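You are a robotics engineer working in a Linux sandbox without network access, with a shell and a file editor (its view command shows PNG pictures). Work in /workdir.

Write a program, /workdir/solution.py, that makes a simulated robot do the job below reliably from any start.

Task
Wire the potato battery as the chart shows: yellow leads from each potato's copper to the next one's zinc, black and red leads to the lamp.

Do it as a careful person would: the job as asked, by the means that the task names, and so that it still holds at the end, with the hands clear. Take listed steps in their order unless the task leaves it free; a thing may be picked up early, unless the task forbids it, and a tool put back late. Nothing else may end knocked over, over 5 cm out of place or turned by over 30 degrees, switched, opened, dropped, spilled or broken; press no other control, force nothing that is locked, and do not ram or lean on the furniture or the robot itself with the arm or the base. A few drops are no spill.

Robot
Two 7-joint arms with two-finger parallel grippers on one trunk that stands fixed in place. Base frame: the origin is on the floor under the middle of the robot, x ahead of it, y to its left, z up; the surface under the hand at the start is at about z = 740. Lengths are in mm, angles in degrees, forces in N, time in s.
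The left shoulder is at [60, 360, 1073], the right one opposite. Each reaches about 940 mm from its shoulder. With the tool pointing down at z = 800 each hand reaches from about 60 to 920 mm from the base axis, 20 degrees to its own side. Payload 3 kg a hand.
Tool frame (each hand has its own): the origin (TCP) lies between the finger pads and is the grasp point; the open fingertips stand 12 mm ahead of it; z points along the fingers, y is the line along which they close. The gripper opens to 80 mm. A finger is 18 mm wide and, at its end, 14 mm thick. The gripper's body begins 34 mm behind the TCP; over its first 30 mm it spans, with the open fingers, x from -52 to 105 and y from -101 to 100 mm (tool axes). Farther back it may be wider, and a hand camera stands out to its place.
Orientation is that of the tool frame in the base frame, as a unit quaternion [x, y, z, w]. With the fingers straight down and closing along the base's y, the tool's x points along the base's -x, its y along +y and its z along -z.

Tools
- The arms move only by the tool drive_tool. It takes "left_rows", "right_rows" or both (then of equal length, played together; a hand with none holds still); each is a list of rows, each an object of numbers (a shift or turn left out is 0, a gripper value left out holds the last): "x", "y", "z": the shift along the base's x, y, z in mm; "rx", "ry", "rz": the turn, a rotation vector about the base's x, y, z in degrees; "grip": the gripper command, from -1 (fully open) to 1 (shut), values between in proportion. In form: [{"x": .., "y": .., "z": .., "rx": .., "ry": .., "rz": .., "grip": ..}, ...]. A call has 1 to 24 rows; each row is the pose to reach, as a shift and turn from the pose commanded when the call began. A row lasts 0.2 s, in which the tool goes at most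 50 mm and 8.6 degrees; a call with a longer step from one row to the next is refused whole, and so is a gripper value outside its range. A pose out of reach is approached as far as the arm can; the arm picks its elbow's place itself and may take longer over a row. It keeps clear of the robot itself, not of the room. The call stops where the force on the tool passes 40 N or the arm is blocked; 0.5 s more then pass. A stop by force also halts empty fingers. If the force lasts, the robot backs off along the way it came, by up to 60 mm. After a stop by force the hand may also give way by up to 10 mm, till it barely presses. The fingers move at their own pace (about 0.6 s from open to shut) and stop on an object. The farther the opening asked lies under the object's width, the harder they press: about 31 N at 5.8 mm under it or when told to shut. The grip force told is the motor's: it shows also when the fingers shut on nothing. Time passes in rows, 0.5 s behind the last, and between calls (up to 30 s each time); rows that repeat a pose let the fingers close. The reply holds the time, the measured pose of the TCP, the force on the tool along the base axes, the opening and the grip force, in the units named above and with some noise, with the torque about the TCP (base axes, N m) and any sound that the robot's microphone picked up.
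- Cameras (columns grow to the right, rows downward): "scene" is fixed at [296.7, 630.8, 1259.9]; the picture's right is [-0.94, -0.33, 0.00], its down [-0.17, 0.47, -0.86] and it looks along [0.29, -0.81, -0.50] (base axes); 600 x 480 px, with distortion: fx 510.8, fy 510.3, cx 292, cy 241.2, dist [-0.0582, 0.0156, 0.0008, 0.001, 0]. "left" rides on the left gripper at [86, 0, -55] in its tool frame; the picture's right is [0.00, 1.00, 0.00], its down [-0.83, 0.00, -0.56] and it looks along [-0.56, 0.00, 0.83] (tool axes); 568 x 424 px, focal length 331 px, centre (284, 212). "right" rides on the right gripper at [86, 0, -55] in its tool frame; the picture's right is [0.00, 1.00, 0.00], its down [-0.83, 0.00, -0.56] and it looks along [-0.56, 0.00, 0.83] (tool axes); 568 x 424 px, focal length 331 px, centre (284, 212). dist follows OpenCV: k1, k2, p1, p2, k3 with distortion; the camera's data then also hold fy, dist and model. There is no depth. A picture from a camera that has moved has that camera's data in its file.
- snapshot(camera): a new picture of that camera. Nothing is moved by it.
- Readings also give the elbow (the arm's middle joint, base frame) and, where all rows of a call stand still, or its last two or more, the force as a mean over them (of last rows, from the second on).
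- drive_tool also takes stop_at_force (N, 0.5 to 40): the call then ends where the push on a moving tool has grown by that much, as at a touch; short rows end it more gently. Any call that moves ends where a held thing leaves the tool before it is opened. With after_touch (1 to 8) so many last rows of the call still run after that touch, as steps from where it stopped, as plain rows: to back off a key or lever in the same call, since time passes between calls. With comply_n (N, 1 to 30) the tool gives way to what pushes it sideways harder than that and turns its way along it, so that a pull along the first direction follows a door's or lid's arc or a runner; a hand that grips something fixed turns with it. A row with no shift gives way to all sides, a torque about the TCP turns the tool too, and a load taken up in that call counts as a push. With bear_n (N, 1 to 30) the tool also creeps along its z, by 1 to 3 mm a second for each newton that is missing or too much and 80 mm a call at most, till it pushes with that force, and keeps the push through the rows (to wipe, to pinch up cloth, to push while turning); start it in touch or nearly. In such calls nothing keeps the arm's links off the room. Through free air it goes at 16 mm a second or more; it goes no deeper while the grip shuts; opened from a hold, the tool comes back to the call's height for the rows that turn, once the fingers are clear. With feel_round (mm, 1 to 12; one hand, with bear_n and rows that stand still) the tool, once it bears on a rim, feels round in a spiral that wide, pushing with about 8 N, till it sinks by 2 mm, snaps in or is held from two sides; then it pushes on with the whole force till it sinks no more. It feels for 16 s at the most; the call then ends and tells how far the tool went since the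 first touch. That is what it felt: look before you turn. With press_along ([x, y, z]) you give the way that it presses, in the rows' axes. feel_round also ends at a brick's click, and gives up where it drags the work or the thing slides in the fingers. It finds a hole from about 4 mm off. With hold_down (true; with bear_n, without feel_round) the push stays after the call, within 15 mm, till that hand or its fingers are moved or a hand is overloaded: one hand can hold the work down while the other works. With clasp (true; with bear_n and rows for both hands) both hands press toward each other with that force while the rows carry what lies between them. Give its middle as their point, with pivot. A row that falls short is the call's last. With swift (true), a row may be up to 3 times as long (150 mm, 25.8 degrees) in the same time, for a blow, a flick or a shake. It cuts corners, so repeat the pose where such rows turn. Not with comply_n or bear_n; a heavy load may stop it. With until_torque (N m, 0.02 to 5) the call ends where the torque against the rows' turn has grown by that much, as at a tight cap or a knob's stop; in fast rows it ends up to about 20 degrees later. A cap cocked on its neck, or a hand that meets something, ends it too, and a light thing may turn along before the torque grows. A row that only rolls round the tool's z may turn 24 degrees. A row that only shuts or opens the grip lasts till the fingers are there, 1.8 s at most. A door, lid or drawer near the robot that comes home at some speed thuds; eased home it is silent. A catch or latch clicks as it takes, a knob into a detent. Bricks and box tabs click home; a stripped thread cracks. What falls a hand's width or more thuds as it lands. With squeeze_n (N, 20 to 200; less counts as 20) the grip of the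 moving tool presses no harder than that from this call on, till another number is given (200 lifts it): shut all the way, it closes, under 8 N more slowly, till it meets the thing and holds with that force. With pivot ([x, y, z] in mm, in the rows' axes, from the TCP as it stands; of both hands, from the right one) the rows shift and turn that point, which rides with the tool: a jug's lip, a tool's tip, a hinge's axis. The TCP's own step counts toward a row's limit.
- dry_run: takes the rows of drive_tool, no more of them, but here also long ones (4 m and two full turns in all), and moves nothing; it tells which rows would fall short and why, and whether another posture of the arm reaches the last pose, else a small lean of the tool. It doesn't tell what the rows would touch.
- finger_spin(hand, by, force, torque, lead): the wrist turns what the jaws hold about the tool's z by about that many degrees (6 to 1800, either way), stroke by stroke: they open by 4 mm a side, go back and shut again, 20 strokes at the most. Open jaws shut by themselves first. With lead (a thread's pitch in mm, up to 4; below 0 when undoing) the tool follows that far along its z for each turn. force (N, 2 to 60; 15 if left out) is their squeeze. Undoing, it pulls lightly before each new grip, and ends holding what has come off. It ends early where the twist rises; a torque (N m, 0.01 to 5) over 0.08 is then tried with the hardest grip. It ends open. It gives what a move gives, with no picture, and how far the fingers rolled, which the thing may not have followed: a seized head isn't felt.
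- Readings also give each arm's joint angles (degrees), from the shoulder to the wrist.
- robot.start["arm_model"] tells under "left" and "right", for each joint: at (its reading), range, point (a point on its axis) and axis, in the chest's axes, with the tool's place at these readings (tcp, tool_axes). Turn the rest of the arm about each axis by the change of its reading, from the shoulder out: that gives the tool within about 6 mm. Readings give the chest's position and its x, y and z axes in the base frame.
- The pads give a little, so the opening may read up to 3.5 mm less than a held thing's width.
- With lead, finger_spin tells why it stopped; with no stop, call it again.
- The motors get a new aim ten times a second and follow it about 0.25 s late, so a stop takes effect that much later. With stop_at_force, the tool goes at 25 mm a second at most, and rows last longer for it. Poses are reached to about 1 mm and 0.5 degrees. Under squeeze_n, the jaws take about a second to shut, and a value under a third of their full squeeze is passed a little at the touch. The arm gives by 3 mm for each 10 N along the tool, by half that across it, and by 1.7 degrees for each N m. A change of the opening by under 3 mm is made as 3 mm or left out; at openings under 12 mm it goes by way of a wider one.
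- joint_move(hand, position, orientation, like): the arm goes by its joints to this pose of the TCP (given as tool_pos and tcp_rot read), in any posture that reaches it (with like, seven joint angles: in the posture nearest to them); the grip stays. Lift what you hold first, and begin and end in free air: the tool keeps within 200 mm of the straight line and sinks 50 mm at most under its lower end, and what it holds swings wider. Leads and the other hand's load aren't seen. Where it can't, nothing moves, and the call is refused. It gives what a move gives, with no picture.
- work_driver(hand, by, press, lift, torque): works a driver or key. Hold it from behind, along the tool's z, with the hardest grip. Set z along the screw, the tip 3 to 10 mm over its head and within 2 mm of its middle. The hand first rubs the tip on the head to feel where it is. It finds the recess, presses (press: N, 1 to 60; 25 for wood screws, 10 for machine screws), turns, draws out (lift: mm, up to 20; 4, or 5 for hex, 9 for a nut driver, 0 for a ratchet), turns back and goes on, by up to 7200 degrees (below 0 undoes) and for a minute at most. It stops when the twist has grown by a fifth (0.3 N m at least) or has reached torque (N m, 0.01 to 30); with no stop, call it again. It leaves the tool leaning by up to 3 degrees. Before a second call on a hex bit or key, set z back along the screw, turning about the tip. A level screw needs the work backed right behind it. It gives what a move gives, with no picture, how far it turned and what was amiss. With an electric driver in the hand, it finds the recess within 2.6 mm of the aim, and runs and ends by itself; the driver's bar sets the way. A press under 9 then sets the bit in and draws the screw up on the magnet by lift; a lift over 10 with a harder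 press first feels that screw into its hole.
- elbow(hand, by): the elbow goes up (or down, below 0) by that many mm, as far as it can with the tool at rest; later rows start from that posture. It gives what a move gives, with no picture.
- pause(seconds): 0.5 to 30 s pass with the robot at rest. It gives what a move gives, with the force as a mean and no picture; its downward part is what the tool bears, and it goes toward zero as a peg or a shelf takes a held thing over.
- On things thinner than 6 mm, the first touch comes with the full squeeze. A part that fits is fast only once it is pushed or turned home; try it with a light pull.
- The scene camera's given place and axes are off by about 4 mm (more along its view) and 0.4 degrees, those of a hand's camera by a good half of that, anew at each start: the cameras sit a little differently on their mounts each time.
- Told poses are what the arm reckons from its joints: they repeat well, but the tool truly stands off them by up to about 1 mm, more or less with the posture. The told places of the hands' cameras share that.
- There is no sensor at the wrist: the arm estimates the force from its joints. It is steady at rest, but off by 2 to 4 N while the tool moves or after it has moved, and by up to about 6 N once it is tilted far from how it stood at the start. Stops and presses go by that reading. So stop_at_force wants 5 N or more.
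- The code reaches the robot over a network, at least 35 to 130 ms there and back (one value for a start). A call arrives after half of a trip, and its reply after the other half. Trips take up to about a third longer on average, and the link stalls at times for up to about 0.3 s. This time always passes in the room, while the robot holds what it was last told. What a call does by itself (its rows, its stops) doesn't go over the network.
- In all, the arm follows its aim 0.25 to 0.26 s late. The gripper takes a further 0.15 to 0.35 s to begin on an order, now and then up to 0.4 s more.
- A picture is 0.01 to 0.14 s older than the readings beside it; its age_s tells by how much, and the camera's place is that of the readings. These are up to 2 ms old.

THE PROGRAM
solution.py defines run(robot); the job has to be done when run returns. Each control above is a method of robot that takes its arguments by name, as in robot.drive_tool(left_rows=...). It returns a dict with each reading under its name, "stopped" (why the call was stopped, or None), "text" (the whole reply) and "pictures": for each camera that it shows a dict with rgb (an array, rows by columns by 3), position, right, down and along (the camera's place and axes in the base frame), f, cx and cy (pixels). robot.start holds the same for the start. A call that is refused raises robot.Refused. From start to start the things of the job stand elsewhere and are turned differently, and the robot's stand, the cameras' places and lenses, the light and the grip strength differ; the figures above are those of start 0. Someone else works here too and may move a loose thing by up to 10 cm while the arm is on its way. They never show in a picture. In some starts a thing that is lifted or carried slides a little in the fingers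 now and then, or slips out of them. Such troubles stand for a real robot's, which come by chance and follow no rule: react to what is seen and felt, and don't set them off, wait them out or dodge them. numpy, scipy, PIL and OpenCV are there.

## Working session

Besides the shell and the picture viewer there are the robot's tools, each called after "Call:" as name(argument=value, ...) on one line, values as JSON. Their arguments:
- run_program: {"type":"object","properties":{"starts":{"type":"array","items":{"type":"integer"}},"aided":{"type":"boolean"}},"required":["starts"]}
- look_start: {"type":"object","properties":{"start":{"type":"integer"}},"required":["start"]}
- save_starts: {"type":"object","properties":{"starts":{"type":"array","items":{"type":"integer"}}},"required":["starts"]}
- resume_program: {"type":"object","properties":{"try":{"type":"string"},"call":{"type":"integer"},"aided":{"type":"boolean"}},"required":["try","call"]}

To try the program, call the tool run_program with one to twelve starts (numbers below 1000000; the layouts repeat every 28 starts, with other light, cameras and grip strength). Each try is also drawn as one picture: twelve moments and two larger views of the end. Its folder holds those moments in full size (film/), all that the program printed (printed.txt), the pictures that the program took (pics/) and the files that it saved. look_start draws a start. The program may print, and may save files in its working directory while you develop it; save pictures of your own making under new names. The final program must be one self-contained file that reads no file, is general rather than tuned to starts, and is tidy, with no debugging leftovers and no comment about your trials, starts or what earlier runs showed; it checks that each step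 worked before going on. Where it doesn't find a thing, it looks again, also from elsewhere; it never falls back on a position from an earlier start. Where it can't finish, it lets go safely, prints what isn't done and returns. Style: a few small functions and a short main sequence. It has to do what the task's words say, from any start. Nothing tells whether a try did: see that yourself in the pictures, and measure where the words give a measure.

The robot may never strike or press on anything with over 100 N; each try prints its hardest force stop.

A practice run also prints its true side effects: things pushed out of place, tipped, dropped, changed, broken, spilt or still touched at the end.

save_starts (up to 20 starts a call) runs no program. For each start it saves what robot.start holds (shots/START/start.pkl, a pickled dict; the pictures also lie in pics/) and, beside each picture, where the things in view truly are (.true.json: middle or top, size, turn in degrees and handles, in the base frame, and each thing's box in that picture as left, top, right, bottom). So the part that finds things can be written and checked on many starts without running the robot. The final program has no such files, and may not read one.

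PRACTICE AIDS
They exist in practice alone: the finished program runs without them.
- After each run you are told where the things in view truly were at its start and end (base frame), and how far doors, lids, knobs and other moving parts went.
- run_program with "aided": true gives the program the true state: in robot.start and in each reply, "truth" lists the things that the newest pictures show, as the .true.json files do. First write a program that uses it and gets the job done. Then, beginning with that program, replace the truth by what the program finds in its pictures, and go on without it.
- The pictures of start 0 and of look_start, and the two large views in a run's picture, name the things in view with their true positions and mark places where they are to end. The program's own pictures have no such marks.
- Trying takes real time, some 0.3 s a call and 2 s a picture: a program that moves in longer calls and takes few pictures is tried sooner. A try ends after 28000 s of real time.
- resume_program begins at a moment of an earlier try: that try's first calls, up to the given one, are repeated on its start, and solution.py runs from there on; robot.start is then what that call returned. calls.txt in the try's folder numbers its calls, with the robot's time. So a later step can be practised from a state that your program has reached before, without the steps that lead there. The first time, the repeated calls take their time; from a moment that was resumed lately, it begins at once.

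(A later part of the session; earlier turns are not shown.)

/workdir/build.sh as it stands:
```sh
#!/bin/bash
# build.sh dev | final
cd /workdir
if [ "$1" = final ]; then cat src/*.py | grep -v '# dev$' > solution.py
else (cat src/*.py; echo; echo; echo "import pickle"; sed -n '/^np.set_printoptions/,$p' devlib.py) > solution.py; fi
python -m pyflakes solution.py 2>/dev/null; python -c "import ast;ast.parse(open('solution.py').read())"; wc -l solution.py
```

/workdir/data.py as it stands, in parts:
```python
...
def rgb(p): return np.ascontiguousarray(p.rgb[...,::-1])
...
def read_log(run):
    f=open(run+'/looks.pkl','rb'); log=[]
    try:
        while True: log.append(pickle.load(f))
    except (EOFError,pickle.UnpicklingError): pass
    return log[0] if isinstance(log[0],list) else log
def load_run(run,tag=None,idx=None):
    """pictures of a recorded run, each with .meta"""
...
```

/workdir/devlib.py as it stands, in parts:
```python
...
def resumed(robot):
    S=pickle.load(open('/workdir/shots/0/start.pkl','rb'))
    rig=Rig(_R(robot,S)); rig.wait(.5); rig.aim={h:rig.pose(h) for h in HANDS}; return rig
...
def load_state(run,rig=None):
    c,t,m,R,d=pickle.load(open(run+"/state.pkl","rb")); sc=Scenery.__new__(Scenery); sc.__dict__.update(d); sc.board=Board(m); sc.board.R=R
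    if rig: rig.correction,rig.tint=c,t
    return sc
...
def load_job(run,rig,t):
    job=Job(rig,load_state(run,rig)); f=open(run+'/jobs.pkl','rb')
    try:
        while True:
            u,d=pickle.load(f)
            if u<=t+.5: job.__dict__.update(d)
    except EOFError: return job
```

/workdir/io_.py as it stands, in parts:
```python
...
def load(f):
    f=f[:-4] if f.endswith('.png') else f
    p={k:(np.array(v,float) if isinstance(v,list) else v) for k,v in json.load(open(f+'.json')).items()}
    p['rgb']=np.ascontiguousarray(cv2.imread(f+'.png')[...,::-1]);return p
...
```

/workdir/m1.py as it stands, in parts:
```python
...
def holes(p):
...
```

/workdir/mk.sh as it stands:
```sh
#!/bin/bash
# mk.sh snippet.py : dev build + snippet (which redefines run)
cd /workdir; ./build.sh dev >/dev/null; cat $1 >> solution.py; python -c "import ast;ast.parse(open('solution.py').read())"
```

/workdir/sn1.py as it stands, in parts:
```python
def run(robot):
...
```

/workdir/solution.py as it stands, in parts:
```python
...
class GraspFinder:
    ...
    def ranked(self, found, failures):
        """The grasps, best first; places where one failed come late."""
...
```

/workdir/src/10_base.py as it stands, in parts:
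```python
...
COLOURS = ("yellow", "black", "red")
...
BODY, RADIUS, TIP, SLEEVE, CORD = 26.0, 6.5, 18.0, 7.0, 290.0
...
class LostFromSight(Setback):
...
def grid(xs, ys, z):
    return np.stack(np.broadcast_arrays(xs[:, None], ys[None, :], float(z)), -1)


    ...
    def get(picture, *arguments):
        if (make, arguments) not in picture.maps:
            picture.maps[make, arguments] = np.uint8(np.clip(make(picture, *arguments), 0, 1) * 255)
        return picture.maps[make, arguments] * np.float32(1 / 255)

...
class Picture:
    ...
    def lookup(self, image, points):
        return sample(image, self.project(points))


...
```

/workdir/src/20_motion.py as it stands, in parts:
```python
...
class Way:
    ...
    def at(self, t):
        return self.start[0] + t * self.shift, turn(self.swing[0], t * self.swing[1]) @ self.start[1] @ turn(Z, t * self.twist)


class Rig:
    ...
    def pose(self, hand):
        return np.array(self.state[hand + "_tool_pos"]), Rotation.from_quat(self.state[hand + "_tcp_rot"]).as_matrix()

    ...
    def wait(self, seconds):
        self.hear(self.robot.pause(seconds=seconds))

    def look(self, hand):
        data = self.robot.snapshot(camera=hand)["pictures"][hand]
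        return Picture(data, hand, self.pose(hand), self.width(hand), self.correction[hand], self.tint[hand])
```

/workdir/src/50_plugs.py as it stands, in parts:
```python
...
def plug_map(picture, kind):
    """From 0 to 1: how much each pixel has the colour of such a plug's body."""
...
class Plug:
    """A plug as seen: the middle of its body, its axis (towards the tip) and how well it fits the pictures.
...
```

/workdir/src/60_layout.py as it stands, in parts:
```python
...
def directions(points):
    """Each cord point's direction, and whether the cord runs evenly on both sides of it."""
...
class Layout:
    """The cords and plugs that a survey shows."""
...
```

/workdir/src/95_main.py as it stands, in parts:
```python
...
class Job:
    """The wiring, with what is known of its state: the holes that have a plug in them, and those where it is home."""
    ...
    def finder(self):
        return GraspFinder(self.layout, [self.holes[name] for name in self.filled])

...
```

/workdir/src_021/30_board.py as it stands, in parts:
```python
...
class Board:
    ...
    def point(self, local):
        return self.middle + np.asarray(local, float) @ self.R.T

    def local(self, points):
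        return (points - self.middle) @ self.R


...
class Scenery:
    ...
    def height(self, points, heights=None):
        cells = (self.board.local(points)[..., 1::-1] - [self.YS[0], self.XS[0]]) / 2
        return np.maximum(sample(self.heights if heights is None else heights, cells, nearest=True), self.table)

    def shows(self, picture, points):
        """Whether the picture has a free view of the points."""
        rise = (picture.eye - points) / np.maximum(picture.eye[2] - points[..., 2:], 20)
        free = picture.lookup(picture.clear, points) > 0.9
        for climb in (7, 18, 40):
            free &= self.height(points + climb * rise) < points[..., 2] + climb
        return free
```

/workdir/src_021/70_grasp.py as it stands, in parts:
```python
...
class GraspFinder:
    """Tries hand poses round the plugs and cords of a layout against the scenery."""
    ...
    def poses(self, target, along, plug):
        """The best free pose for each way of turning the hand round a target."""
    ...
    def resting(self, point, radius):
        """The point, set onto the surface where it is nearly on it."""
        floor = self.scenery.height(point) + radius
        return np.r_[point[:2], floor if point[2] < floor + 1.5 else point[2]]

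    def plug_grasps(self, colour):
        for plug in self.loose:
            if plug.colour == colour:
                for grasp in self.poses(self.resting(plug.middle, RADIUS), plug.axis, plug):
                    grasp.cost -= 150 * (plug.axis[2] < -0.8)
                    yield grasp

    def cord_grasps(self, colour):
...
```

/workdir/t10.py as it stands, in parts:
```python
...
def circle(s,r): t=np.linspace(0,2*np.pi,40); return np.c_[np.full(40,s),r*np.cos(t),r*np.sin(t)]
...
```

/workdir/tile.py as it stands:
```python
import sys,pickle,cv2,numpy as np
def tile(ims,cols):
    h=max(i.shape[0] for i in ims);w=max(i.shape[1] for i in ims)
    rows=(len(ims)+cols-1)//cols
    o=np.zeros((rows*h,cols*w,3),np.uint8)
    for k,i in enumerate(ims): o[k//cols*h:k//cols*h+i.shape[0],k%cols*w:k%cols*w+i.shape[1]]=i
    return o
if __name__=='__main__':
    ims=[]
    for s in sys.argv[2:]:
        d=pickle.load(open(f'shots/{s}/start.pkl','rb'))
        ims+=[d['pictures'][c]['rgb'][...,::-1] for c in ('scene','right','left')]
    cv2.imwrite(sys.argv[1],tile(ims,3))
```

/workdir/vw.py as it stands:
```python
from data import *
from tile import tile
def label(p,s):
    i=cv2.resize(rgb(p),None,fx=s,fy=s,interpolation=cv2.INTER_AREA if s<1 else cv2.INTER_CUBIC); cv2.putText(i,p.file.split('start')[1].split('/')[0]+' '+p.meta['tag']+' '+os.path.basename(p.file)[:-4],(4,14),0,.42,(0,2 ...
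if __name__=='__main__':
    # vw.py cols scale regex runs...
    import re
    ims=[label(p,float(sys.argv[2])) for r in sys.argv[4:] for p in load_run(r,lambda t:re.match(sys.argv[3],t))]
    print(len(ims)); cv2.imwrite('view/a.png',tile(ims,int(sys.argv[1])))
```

View /workdir/view/a.png

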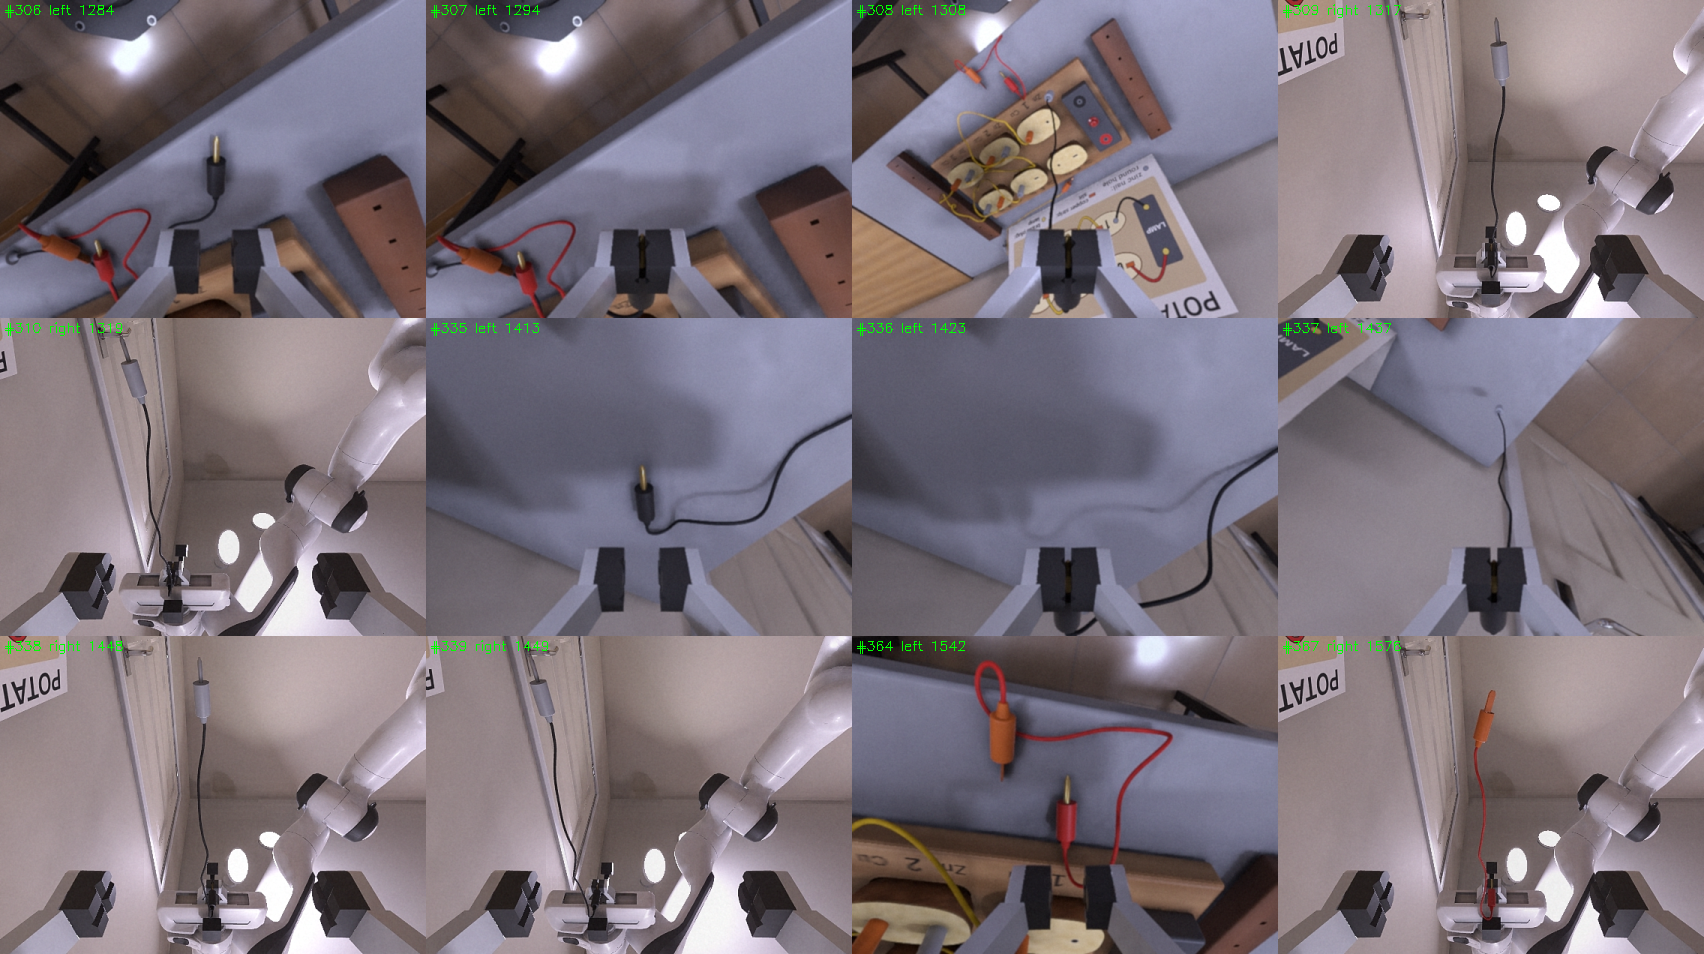

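```bash
cd /workdir && cat > lay.py <<'E'
from vw import *
def job_at(run,t):
    sc=load_state(run); job=Job(None,sc)
    try:
        f=open(run+'/jobs.pkl','rb')
        while True:
            u,d=pickle.load(f)
            if u<=t+.5: job.__dict__.update(d)
    except (EOFError,FileNotFoundError): return job
def surveys(run):
    log=read_log(run); out=[]; cur=[]
    for i,m in enumerate(log):
        if m['tag']=='survey':
            cur.append(i)
            if len(cur)==21: out.append(cur); cur=[]
        else: cur=[]
    return out
def layout_at(run,i):
    idx=[s for s in surveys(run) if s[0]<=i][-1]
    pics=load_run(run,idx=set(idx)); job=job_at(run,pics[0].meta['t'])
    f='/tmp/lay_%s_%d.pkl'%(run.split('/')[-1],idx[0])
    if os.path.exists(f) and not os.environ.get('FRESH'):
        L=Layout.__new__(Layout); L.pictures,L.scenery=pics,job.scenery; L.cords,pl=pickle.load(open(f,'rb')); L.plugs=[]
        for d in pl: p=Plug.__new__(Plug); p.__dict__.update(d); L.plugs.append(p)
    else:
        L=Layout(pics,job.scenery); pickle.dump((L.cords,[p.__dict__ for p in L.plugs]),open(f,'wb'))
    job.layout=L
    return job
S=1.5
def top(job,z=5):
    sc=job.scenery; xs=np.arange(290,-240,-1/S); ys=np.arange(530,-490,-1/S)
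    P=sc.board.point(grid(xs,ys,0)); P[...,2]=np.minimum(sc.height(P),sc.table+50)+2
    best=np.full(P.shape[:2],np.inf); im=np.zeros(P.shape[:2]+(3,),np.uint8)
    for p in job.layout.pictures:
        d=np.linalg.norm((P-p.eye)[...,:2]-[30,0],axis=-1)+1000*~sc.shows(p,P)+1e4*(p.lookup(p.clear,P)<.9); w=d<best
        im[w]=p.lookup(rgb(p),P)[w]; best=np.minimum(best,d)
    return im
def px(job,p):
    l=job.scenery.board.local(p); return int((530-l[1])*S),int((290-l[0])*S)
def draw(job,grasps=(),marks=()):
    im=top(job)
    for c,col in (('yellow',(0,255,255)),('black',(255,0,0)),('red',(255,0,255))):
        for p in job.layout.cords[c]: cv2.circle(im,px(job,p),1,col,-1)
    for p in marks: cv2.circle(im,px(job,p),2,(0,0,255),-1)
    for p in job.layout.plugs:
        cv2.arrowedLine(im,px(job,p.at(-13)),px(job,p.at(31)),(255,255,255),1); cv2.putText(im,p.kind[0]+'/'+str(p.colour)[0],px(job,p.middle),0,.45,(255,255,255),1)
    for k,g in enumerate(grasps):
        cv2.line(im,px(job,g.position-g.R[:,1]*g.opening/2),px(job,g.position+g.R[:,1]*g.opening/2),(0,255,0),1); cv2.putText(im,'%d'%g.cost,px(job,g.target+[8,-6,0]),0,.4,(0,200,0),1)
    return im
def distinct(gs,n=12):
    out=[]
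    for g in gs:
        if all(np.linalg.norm(g.target-o.target)>25 for o in out): out.append(g)
    return out[:n]
if __name__=='__main__':
    job=layout_at('runs/'+sys.argv[1],int(sys.argv[2])); colour=sys.argv[3] if sys.argv[3:] else 'yellow'
    F=job.finder(); gs=F.ranked([*F.plug_grasps(colour),*F.cord_grasps(colour)],job.failures)
    for g in distinct(gs): print(job.scenery.board.local(g.target).round(),g.plug and g.plug.kind,round(g.cost))
    cv2.imwrite('view/a.png',draw(job,distinct(gs)))
E
time python lay.py 026_start103 305
```

```text
[-183.  212.  -41.] None 345
real	0m18.048s
user	0m20.031s
sys	0m0.859s
```

View /workdir/view/a.png

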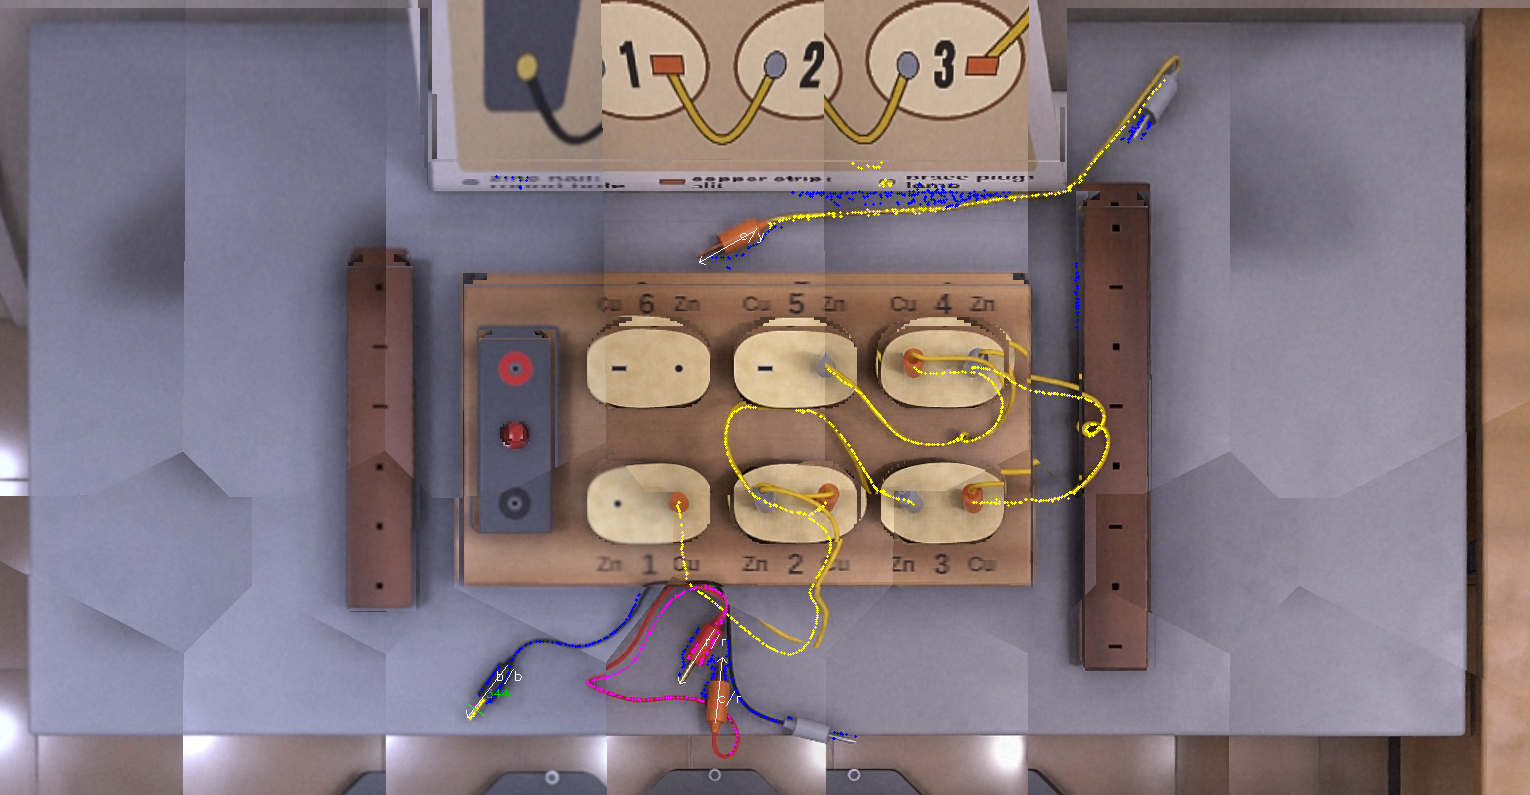

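```bash
cd /workdir && python - <<'E'
from lay import *
have={}
for r in sorted(glob.glob('runs/02[0-6]_start*')):
    if os.path.exists(r+'/looks.pkl') and os.path.exists(r+'/state.pkl'):
        s=surveys(r)
        if s: have.setdefault(int(r.split('start')[1])%28,[]).append((r[5:],len(s)))
for k in range(28): print(k,have.get(k))
E
```

```text
0 None
1 None
2 None
3 None
4 None
5 None
6 None
7 None
8 None
9 None
10 None
11 None
12 None
13 [('025_start13', 1)]
14 None
15 [('025_start15', 1)]
16 [('025_start16', 1), ('026_start100', 27)]
17 [('026_start101', 28)]
18 [('026_start102', 25)]
19 [('026_start103', 28)]
20 [('026_start104', 31)]
21 [('026_start105', 9)]
22 [('026_start106', 14)]
23 [('026_start107', 19)]
24 [('026_start108', 16)]
25 [('026_start109', 11)]
26 [('026_start110', 10)]
27 None
```

```bash
cd /workdir && python - <<'E'
from lay import *
import itertools
for r in sorted(glob.glob('runs/02[0-4]_start*')):
    if os.path.exists(r+'/looks.pkl') and os.path.exists(r+'/state.pkl'):
        log=read_log(r); g=[(k,len(list(v))) for k,v in itertools.groupby(m['tag'] for m in log)]
        print(r[5:],g[:3],'poses' in log[0])
E
```

```text
020_start0 [('ready', 33), ('survey0', 21), ('lead0', 30)] True
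020_start20 [('ready', 33), ('survey0', 21), ('lead0', 6)] True
021_start1 [('ready', 33), ('survey0', 21), ('lead0', 48)] True
021_start10 [('ready', 33), ('survey0', 21), ('lead0', 48)] True
021_start11 [('ready', 33), ('survey0', 21), ('lead0', 50)] True
021_start12 [('ready', 33), ('survey0', 21), ('lead0', 44)] True
021_start2 [('ready', 33), ('survey0', 21), ('lead0', 46)] True
021_start3 [('ready', 33), ('survey0', 21), ('lead0', 55)] True
021_start4 [('ready', 33), ('survey0', 21), ('lead0', 44)] True
021_start5 [('ready', 33), ('survey0', 21), ('lead0', 6)] True
021_start6 [('ready', 33), ('survey0', 21), ('lead0', 51)] True
021_start7 [('ready', 33), ('survey0', 21), ('lead0', 44)] True
021_start8 [('ready', 33), ('survey0', 21), ('lead0', 41)] True
021_start9 [('ready', 33), ('survey0', 21), ('lead0', 45)] True
```

```bash
cd /workdir && sed -i "s/if m\['tag'\]=='survey':/if m['tag'].startswith('survey'):/" lay.py && cat >> lay.py <<'E'
FIRST={**{k:'runs/021_start%d'%k for k in range(1,13)},0:'runs/020_start0',13:'runs/025_start13',15:'runs/025_start15',**{k-84:'runs/026_start%d'%k for k in range(100,111)}}
E
cat > t40.py <<'E'
from lay import *
import multiprocessing as mp
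def one(k):
    job=layout_at(FIRST[k],40); im=top(job); L=job.layout
    F0=GraspFinder(L,[]); F1=GraspFinder(L,[job.holes[n] for n in job.holes if n[0].isdigit() and n not in('1Zn','6Cu')])
    def col(t,a,p): return (0,255,0) if list(F1.poses(F1.resting(t,RADIUS if p else 1.5),a,p)) else (255,128,0) if list(F0.poses(F0.resting(t,RADIUS if p else 1.5),a,p)) else (0,0,255)
    for c in COLOURS:
        P=L.cords[c]
        if not len(P): continue
        along,even=directions(P); u=np.flatnonzero(even&(np.abs(along[:,2])<.7))
        for i in u[np.unique(P[u]//14,axis=0,return_index=True)[1]]: cv2.circle(im,px(job,P[i]),4,col(P[i],along[i],None),-1)
    for p in L.plugs: cv2.circle(im,px(job,p.middle),16,col(p.middle,p.axis,p),3)
    cv2.putText(im,str(k),(20,60),0,2,(0,255,0),3); cv2.imwrite('/tmp/f%d.png'%k,im)
with mp.Pool(2) as p: p.map(one,sorted(FIRST),1)
for n,ks in enumerate((sorted(FIRST)[:9],sorted(FIRST)[9:18],sorted(FIRST)[18:])):
    cv2.imwrite('view/f%d.png'%n,tile([cv2.resize(cv2.imread('/tmp/f%d.png'%k)[:,150:],None,fx=.45,fy=.45,interpolation=cv2.INTER_AREA) for k in ks],3))
E
time OMP_NUM_THREADS=1 python t40.py
```

```text
real	4m5.423s
user	7m40.995s
sys	0m11.824s
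```

View /workdir/view/f0.png

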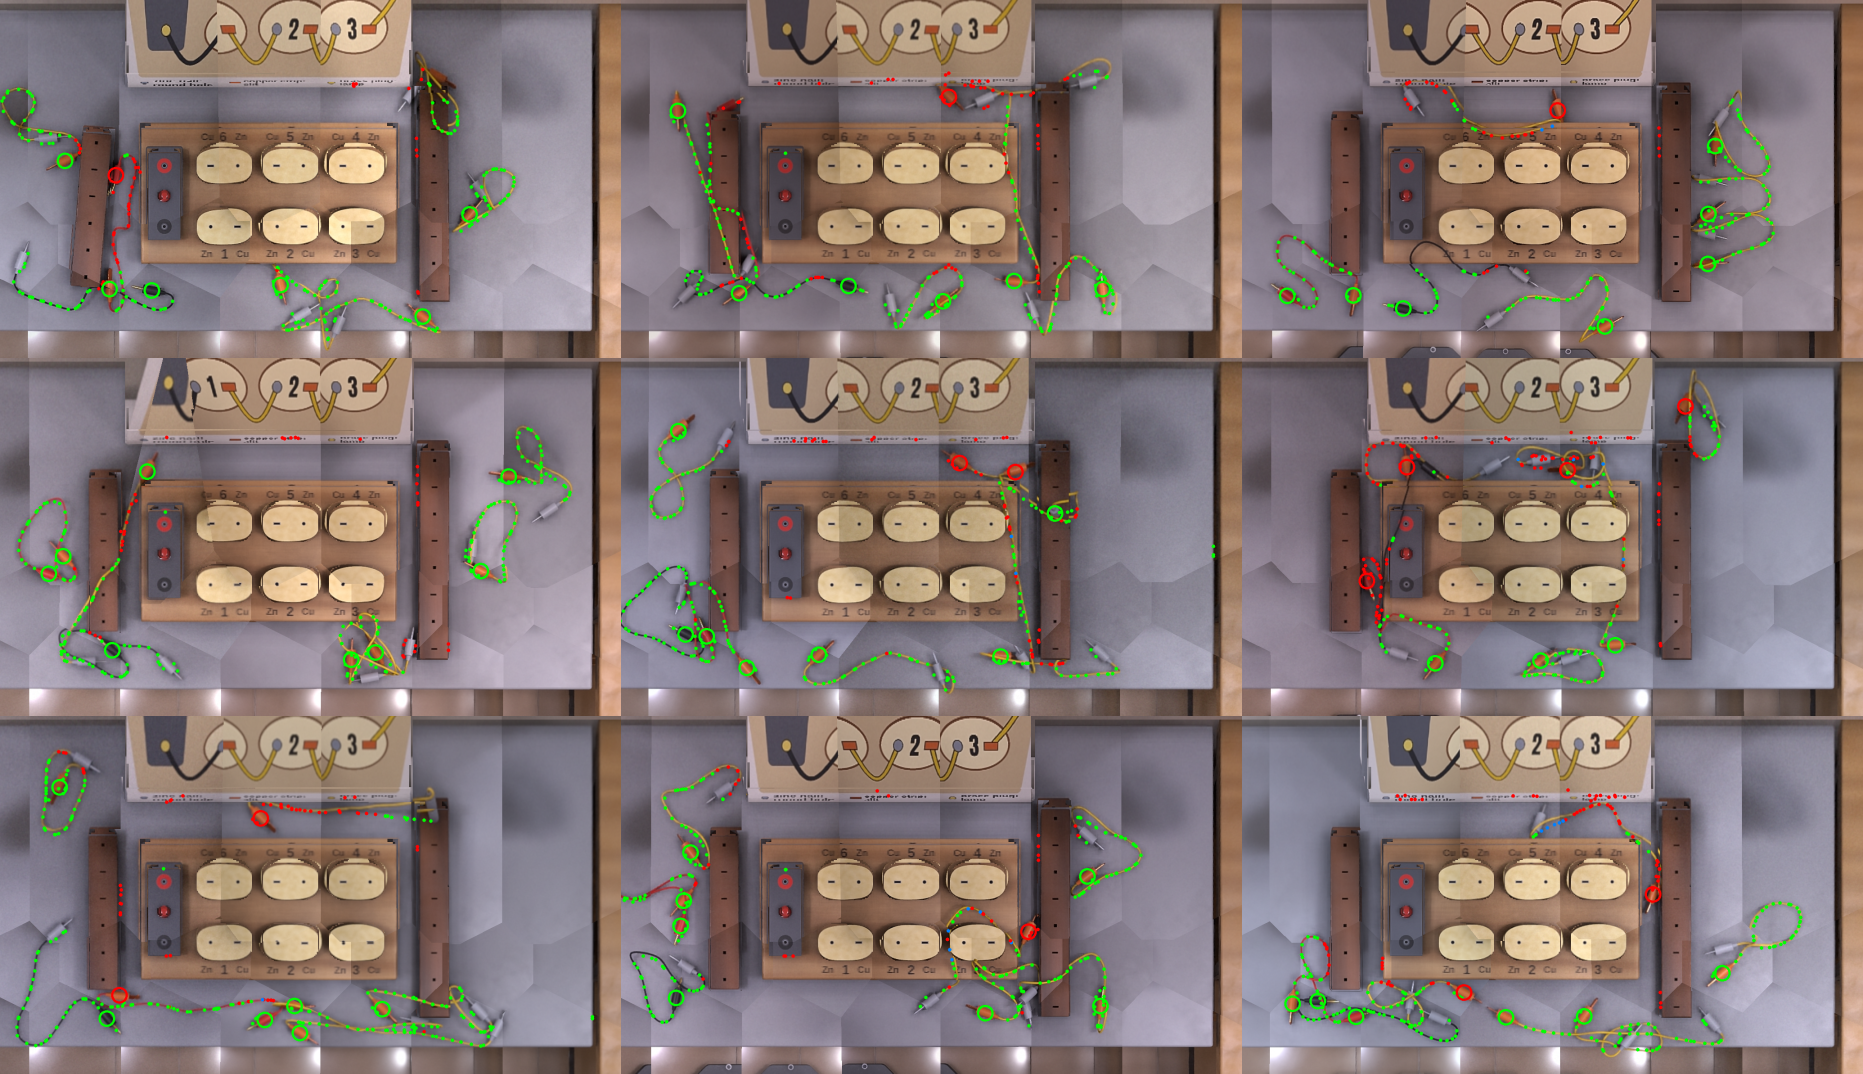

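View /workdir/view/f1.png

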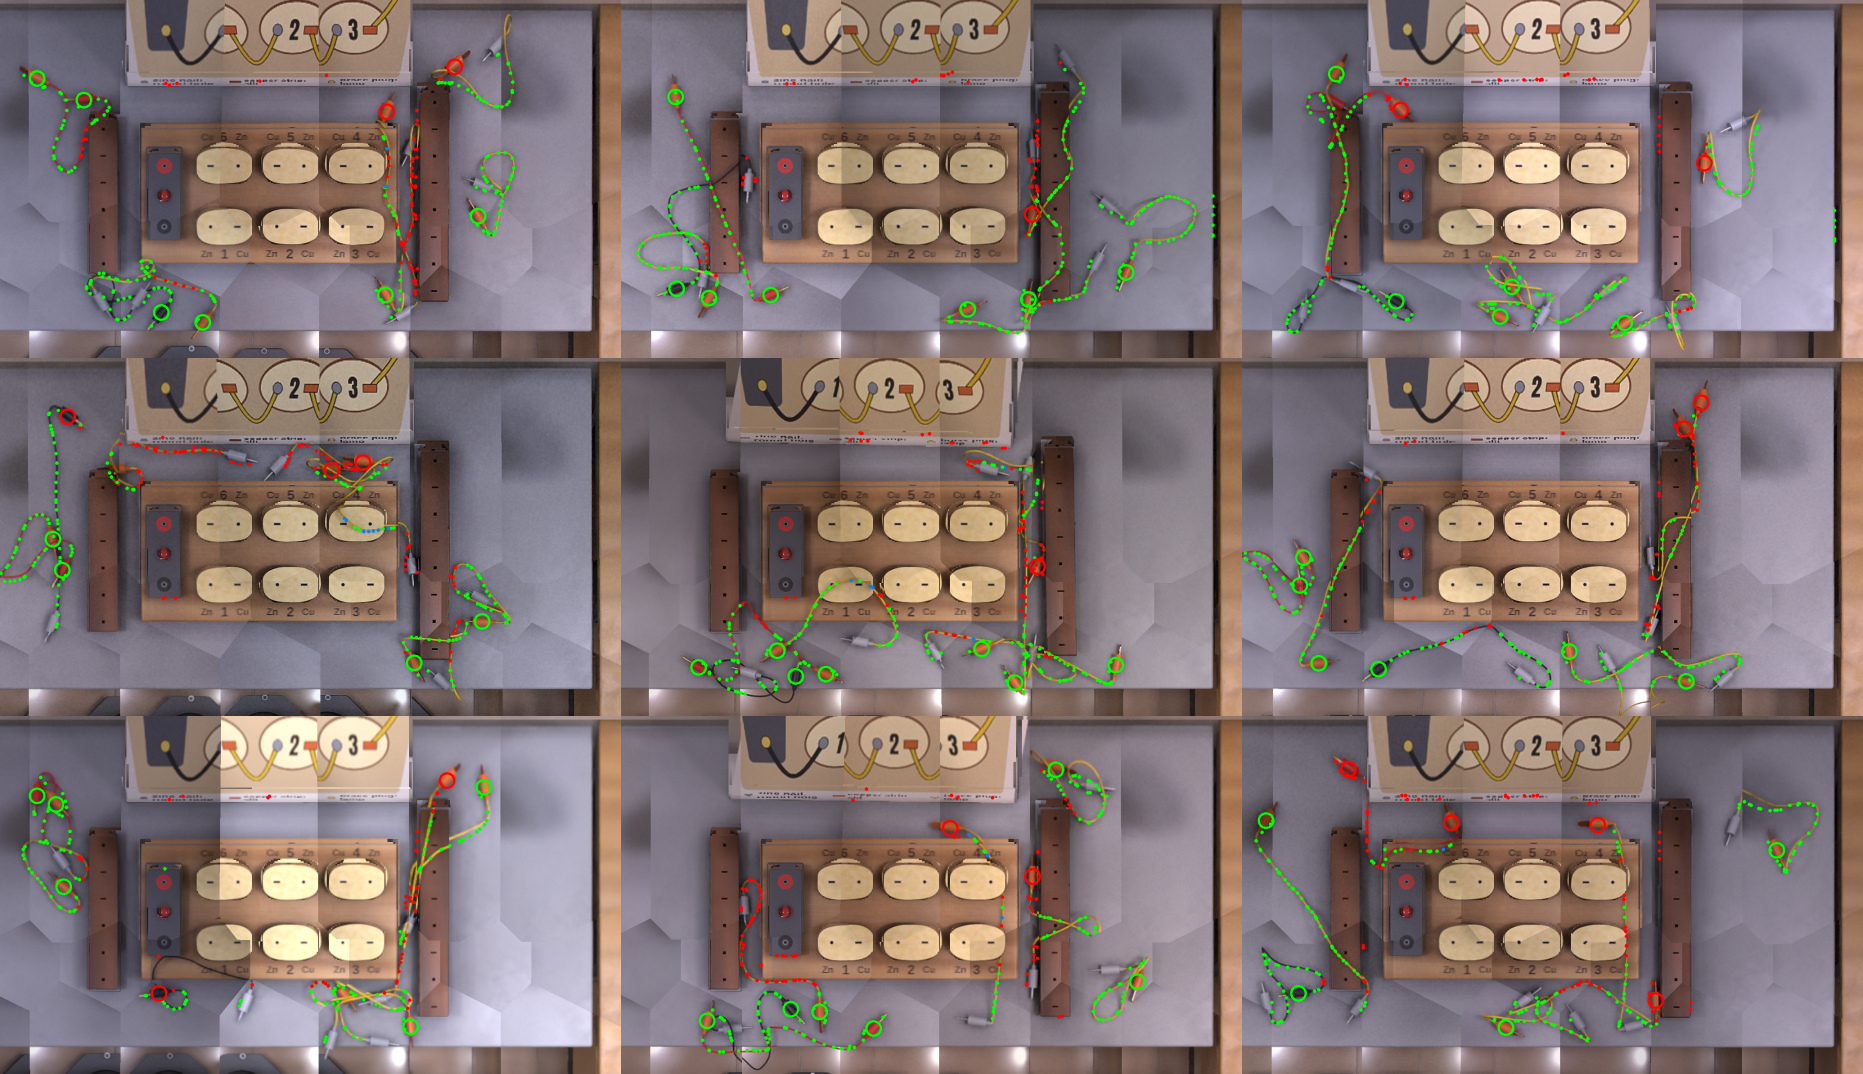

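View /workdir/view/f2.png

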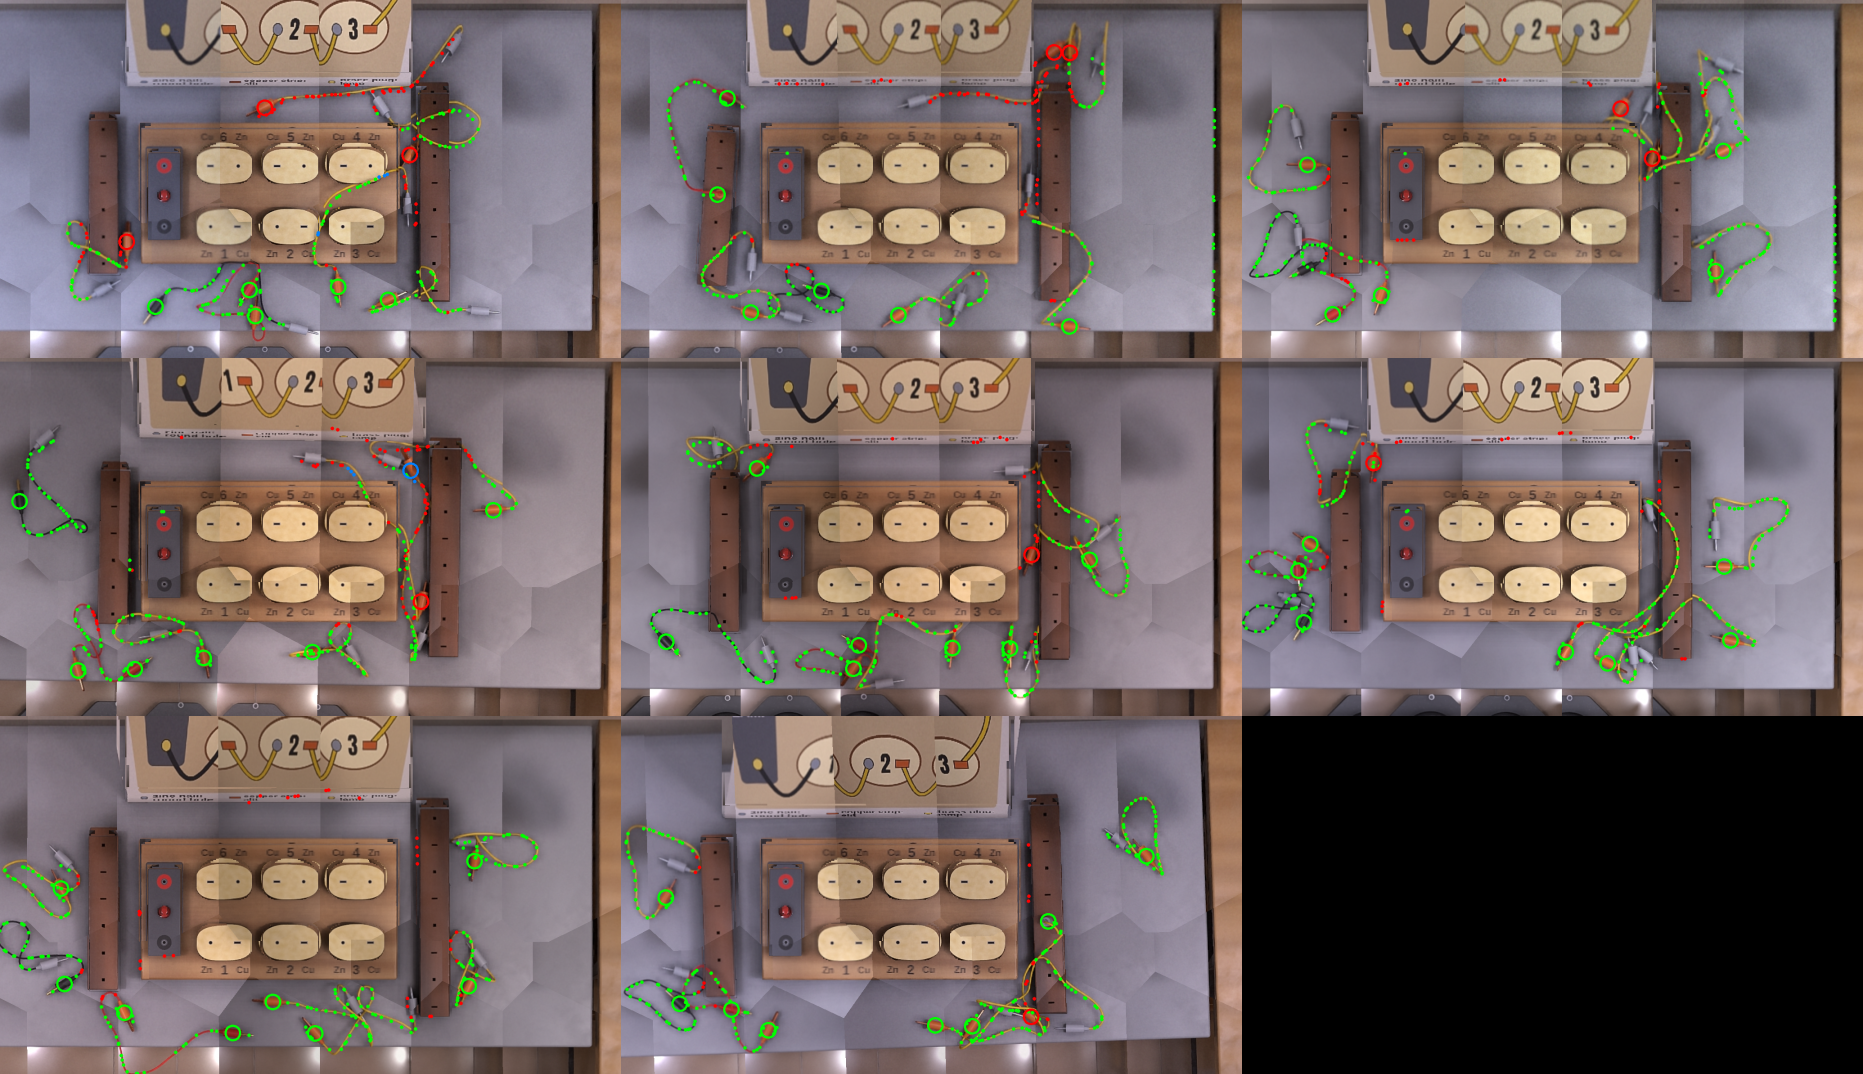

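```bash
cd /workdir
for a in "109 215" "110 302" "106 495"; do set -- $a; grep -B12 "#$2 SETBACK" runs/026_start$1/notes.txt | grep -E 'hang|near|taken|spin' | cut -c1-150; echo; done; python - <<'E'
from vw import *
ims=[]
for s,idx in ((109,(207,210,213,215)),(110,(294,297,300,302)),(106,(485,487,490,493))):
    for p in load_run('runs/026_start%d'%s,idx=set(idx)):
        i=cv2.resize(rgb(p),None,fx=.75,fy=.75,interpolation=cv2.INTER_AREA); cv2.putText(i,'%d #%d'%(s,p.meta['i']),(4,14),0,.45,(0,255,0),1); ims.append(i)
cv2.imwrite('view/a.png',tile(ims,4))
E
```

```text
 789 #202 hang zinc 0.84 [7 15 -309] 12 [85, 21, 0]
 794 #205 near zinc 0.79 0.64 [-0.22 0.12 -0.97] [0 0 0] 
 817 #209 hang [0, 0, 0]
 822 #212 hang [0, 0, 0]
 826 #215 hang [0, 0, 0]
 826 #215 SETBACK no plug was seen hanging clear

1269 #289 hang zinc 0.8 [8 19 -308] 33 [78, 13, 0]
1274 #292 near zinc 0.84 0.68 [-0.05 -0.32 -0.95] [0 0 0] 
1298 #296 hang [0, 0, 0]
1303 #299 hang [0, 0, 0]
1308 #302 hang [0, 0, 0]
1308 #302 SETBACK no plug was seen hanging clear

1940 #489 hang [0, 0, 0]
1944 #492 hang [0, 0, 0]
1948 #495 hang [0, 0, 0]
1948 #495 SETBACK no plug was seen hanging clear
```

View /workdir/view/a.png

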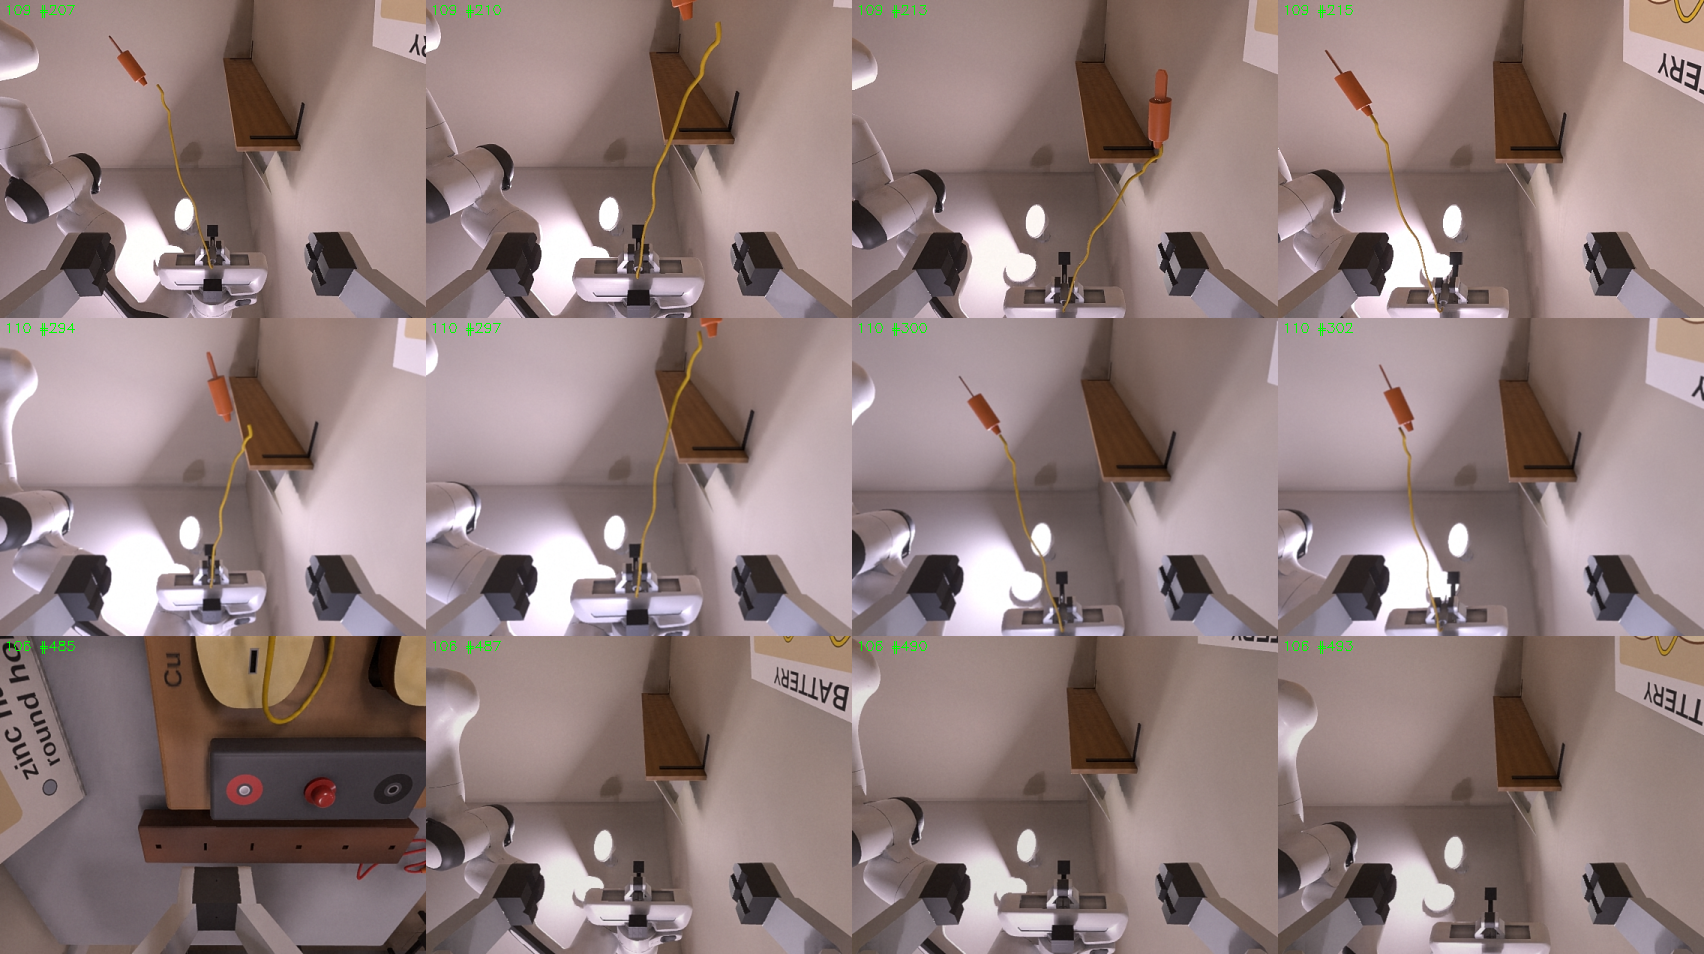

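```bash
cd /workdir && grep -h ' closed ' runs/026_start*/notes.txt | awk '{print $4}' | sort -n | uniq -c | awk '{printf "%s×%s ",$2,$1}'; echo; grep -h -A3 ' closed 0 \| closed 0.1 \| closed 0.2 \| closed -0' runs/026_start*/notes.txt | grep -E 'closed|hang|SETBACK' | cut -c1-110 | head -30; awk '$2>805 && $2<816' runs/026_start109/calls.txt; cat > sn1.py <<'E'

def run(robot):
    rig=resumed(robot); t0=rig.state['t']; out=[]
    print(rig.pose('left'),rig.pose('right')[0])
    for k in range(14):
        xs=[]
        for j in range(5):
            p=rig.look('left'); m=plug_map(p,'copper')[:200]; m=cv2.blur(m,(9,9)); v,u=np.unravel_index(m.argmax(),m.shape); xs.append(u)
            if j<4: time.sleep(.13)
        rig.wait(3); print(round(rig.state['t']-t0),xs)
import time
E
./mk.sh sn1.py
```

```text
0×55 0.2×2 0.3×3 0.4×4 0.5×2 0.6×1 0.7×11 0.8×4 0.9×2 1.1×3 1.3×1 1.4×2 2.3×3 2.6×9 3×1 10.5×1 11.2×1 11.4×1 11.5×6 11.6×2 11.7×2 11.8×3 11.9×9 12×1 13×2 24.8×1 
 122 #54 closed 0 [2.4 0.9 3.4]
 152 #59 hang zinc 0.76 [0 -15 -289] 15 [133, 20, 0]
 159 #62 hang zinc 0.71 [-0 -14 -290] 8 [89, 0, 0]
 497 #140 closed 0 [0.4 0.5 -0.4]
 524 #145 hang zinc 0.76 [6 16 -315] 15 [67, 22, 0]
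 764 #195 closed 0 [0.8 -0.5 0]
 771 #196 STOP stopped in row 4 (right hand): the force on the tool changed by as muc [0.7 0.5 -1.2] [1.4 -0.4
 782 #197 SETBACK the lead got caught or slipped as it was lifted
 854 #221 closed 0 [1.1 0.6 0.3]
 859 #222 STOP stopped in row 2 (right hand): the force on the tool changed by as muc [-0.3 0.2 -0.5] [2.4 -0.
 868 #223 SETBACK the lead got caught or slipped as it was lifted
 938 #247 closed 0 [0.9 1.6 0.1]
 968 #252 hang zinc 0.91 [3 16 -294] 15 [76, 0, 0]
 388 #112 closed 0.2 [1.1 1 2.6]
 417 #117 hang zinc 0.96 [-4 -17 -238] 3 copper 0.76 [6 19 -87] 10 zinc 0.74 [-2 53 -62] 36 [52, 0, 0]
1701 #472 closed 0 [-1.8 0.3 1.9]
1702 #472 SETBACK the fingers missed their aim (they are 0.0 mm apart)
1857 #542 closed 0 [-0.7 0.9 2.1]
1858 #542 SETBACK the fingers missed their aim (they are 0.0 mm apart)
2024 #612 closed 0 [-0.7 0.8 3.1]
2025 #612 SETBACK the fingers missed their aim (they are 0.0 mm apart)
2479 #820 closed 0 [-1.3 0.9 1]
2481 #820 SETBACK the fingers missed their aim (they are 0.0 mm apart)
 121 #54 closed 0 [-4.2 0.9 13.4]
 150 #59 hang zinc 0.95 [-1 -19 -289] 47 [66, 12, 0]
 488 #138 closed 0 [-2 1.8 -1]
 519 #143 hang zinc 0.94 [-7 15 -280] 17 [52, 0, 0]
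1150 #288 closed 0 [-1.8 0.7 0.4]
1180 #293 hang zinc 0.93 [-3 19 -296] 27 [70, 11, 0]
1531 #377 closed 0 [-1.8 2.1 0.1]
619 806.6 s drive_tool
620 808.0 s drive_tool
621 810.0 s drive_tool
622 810.8 s drive_tool
623 813.9 s drive_tool
624 814.0 s snapshot
625 815.2 s drive_tool
626 815.3 s snapshot
```

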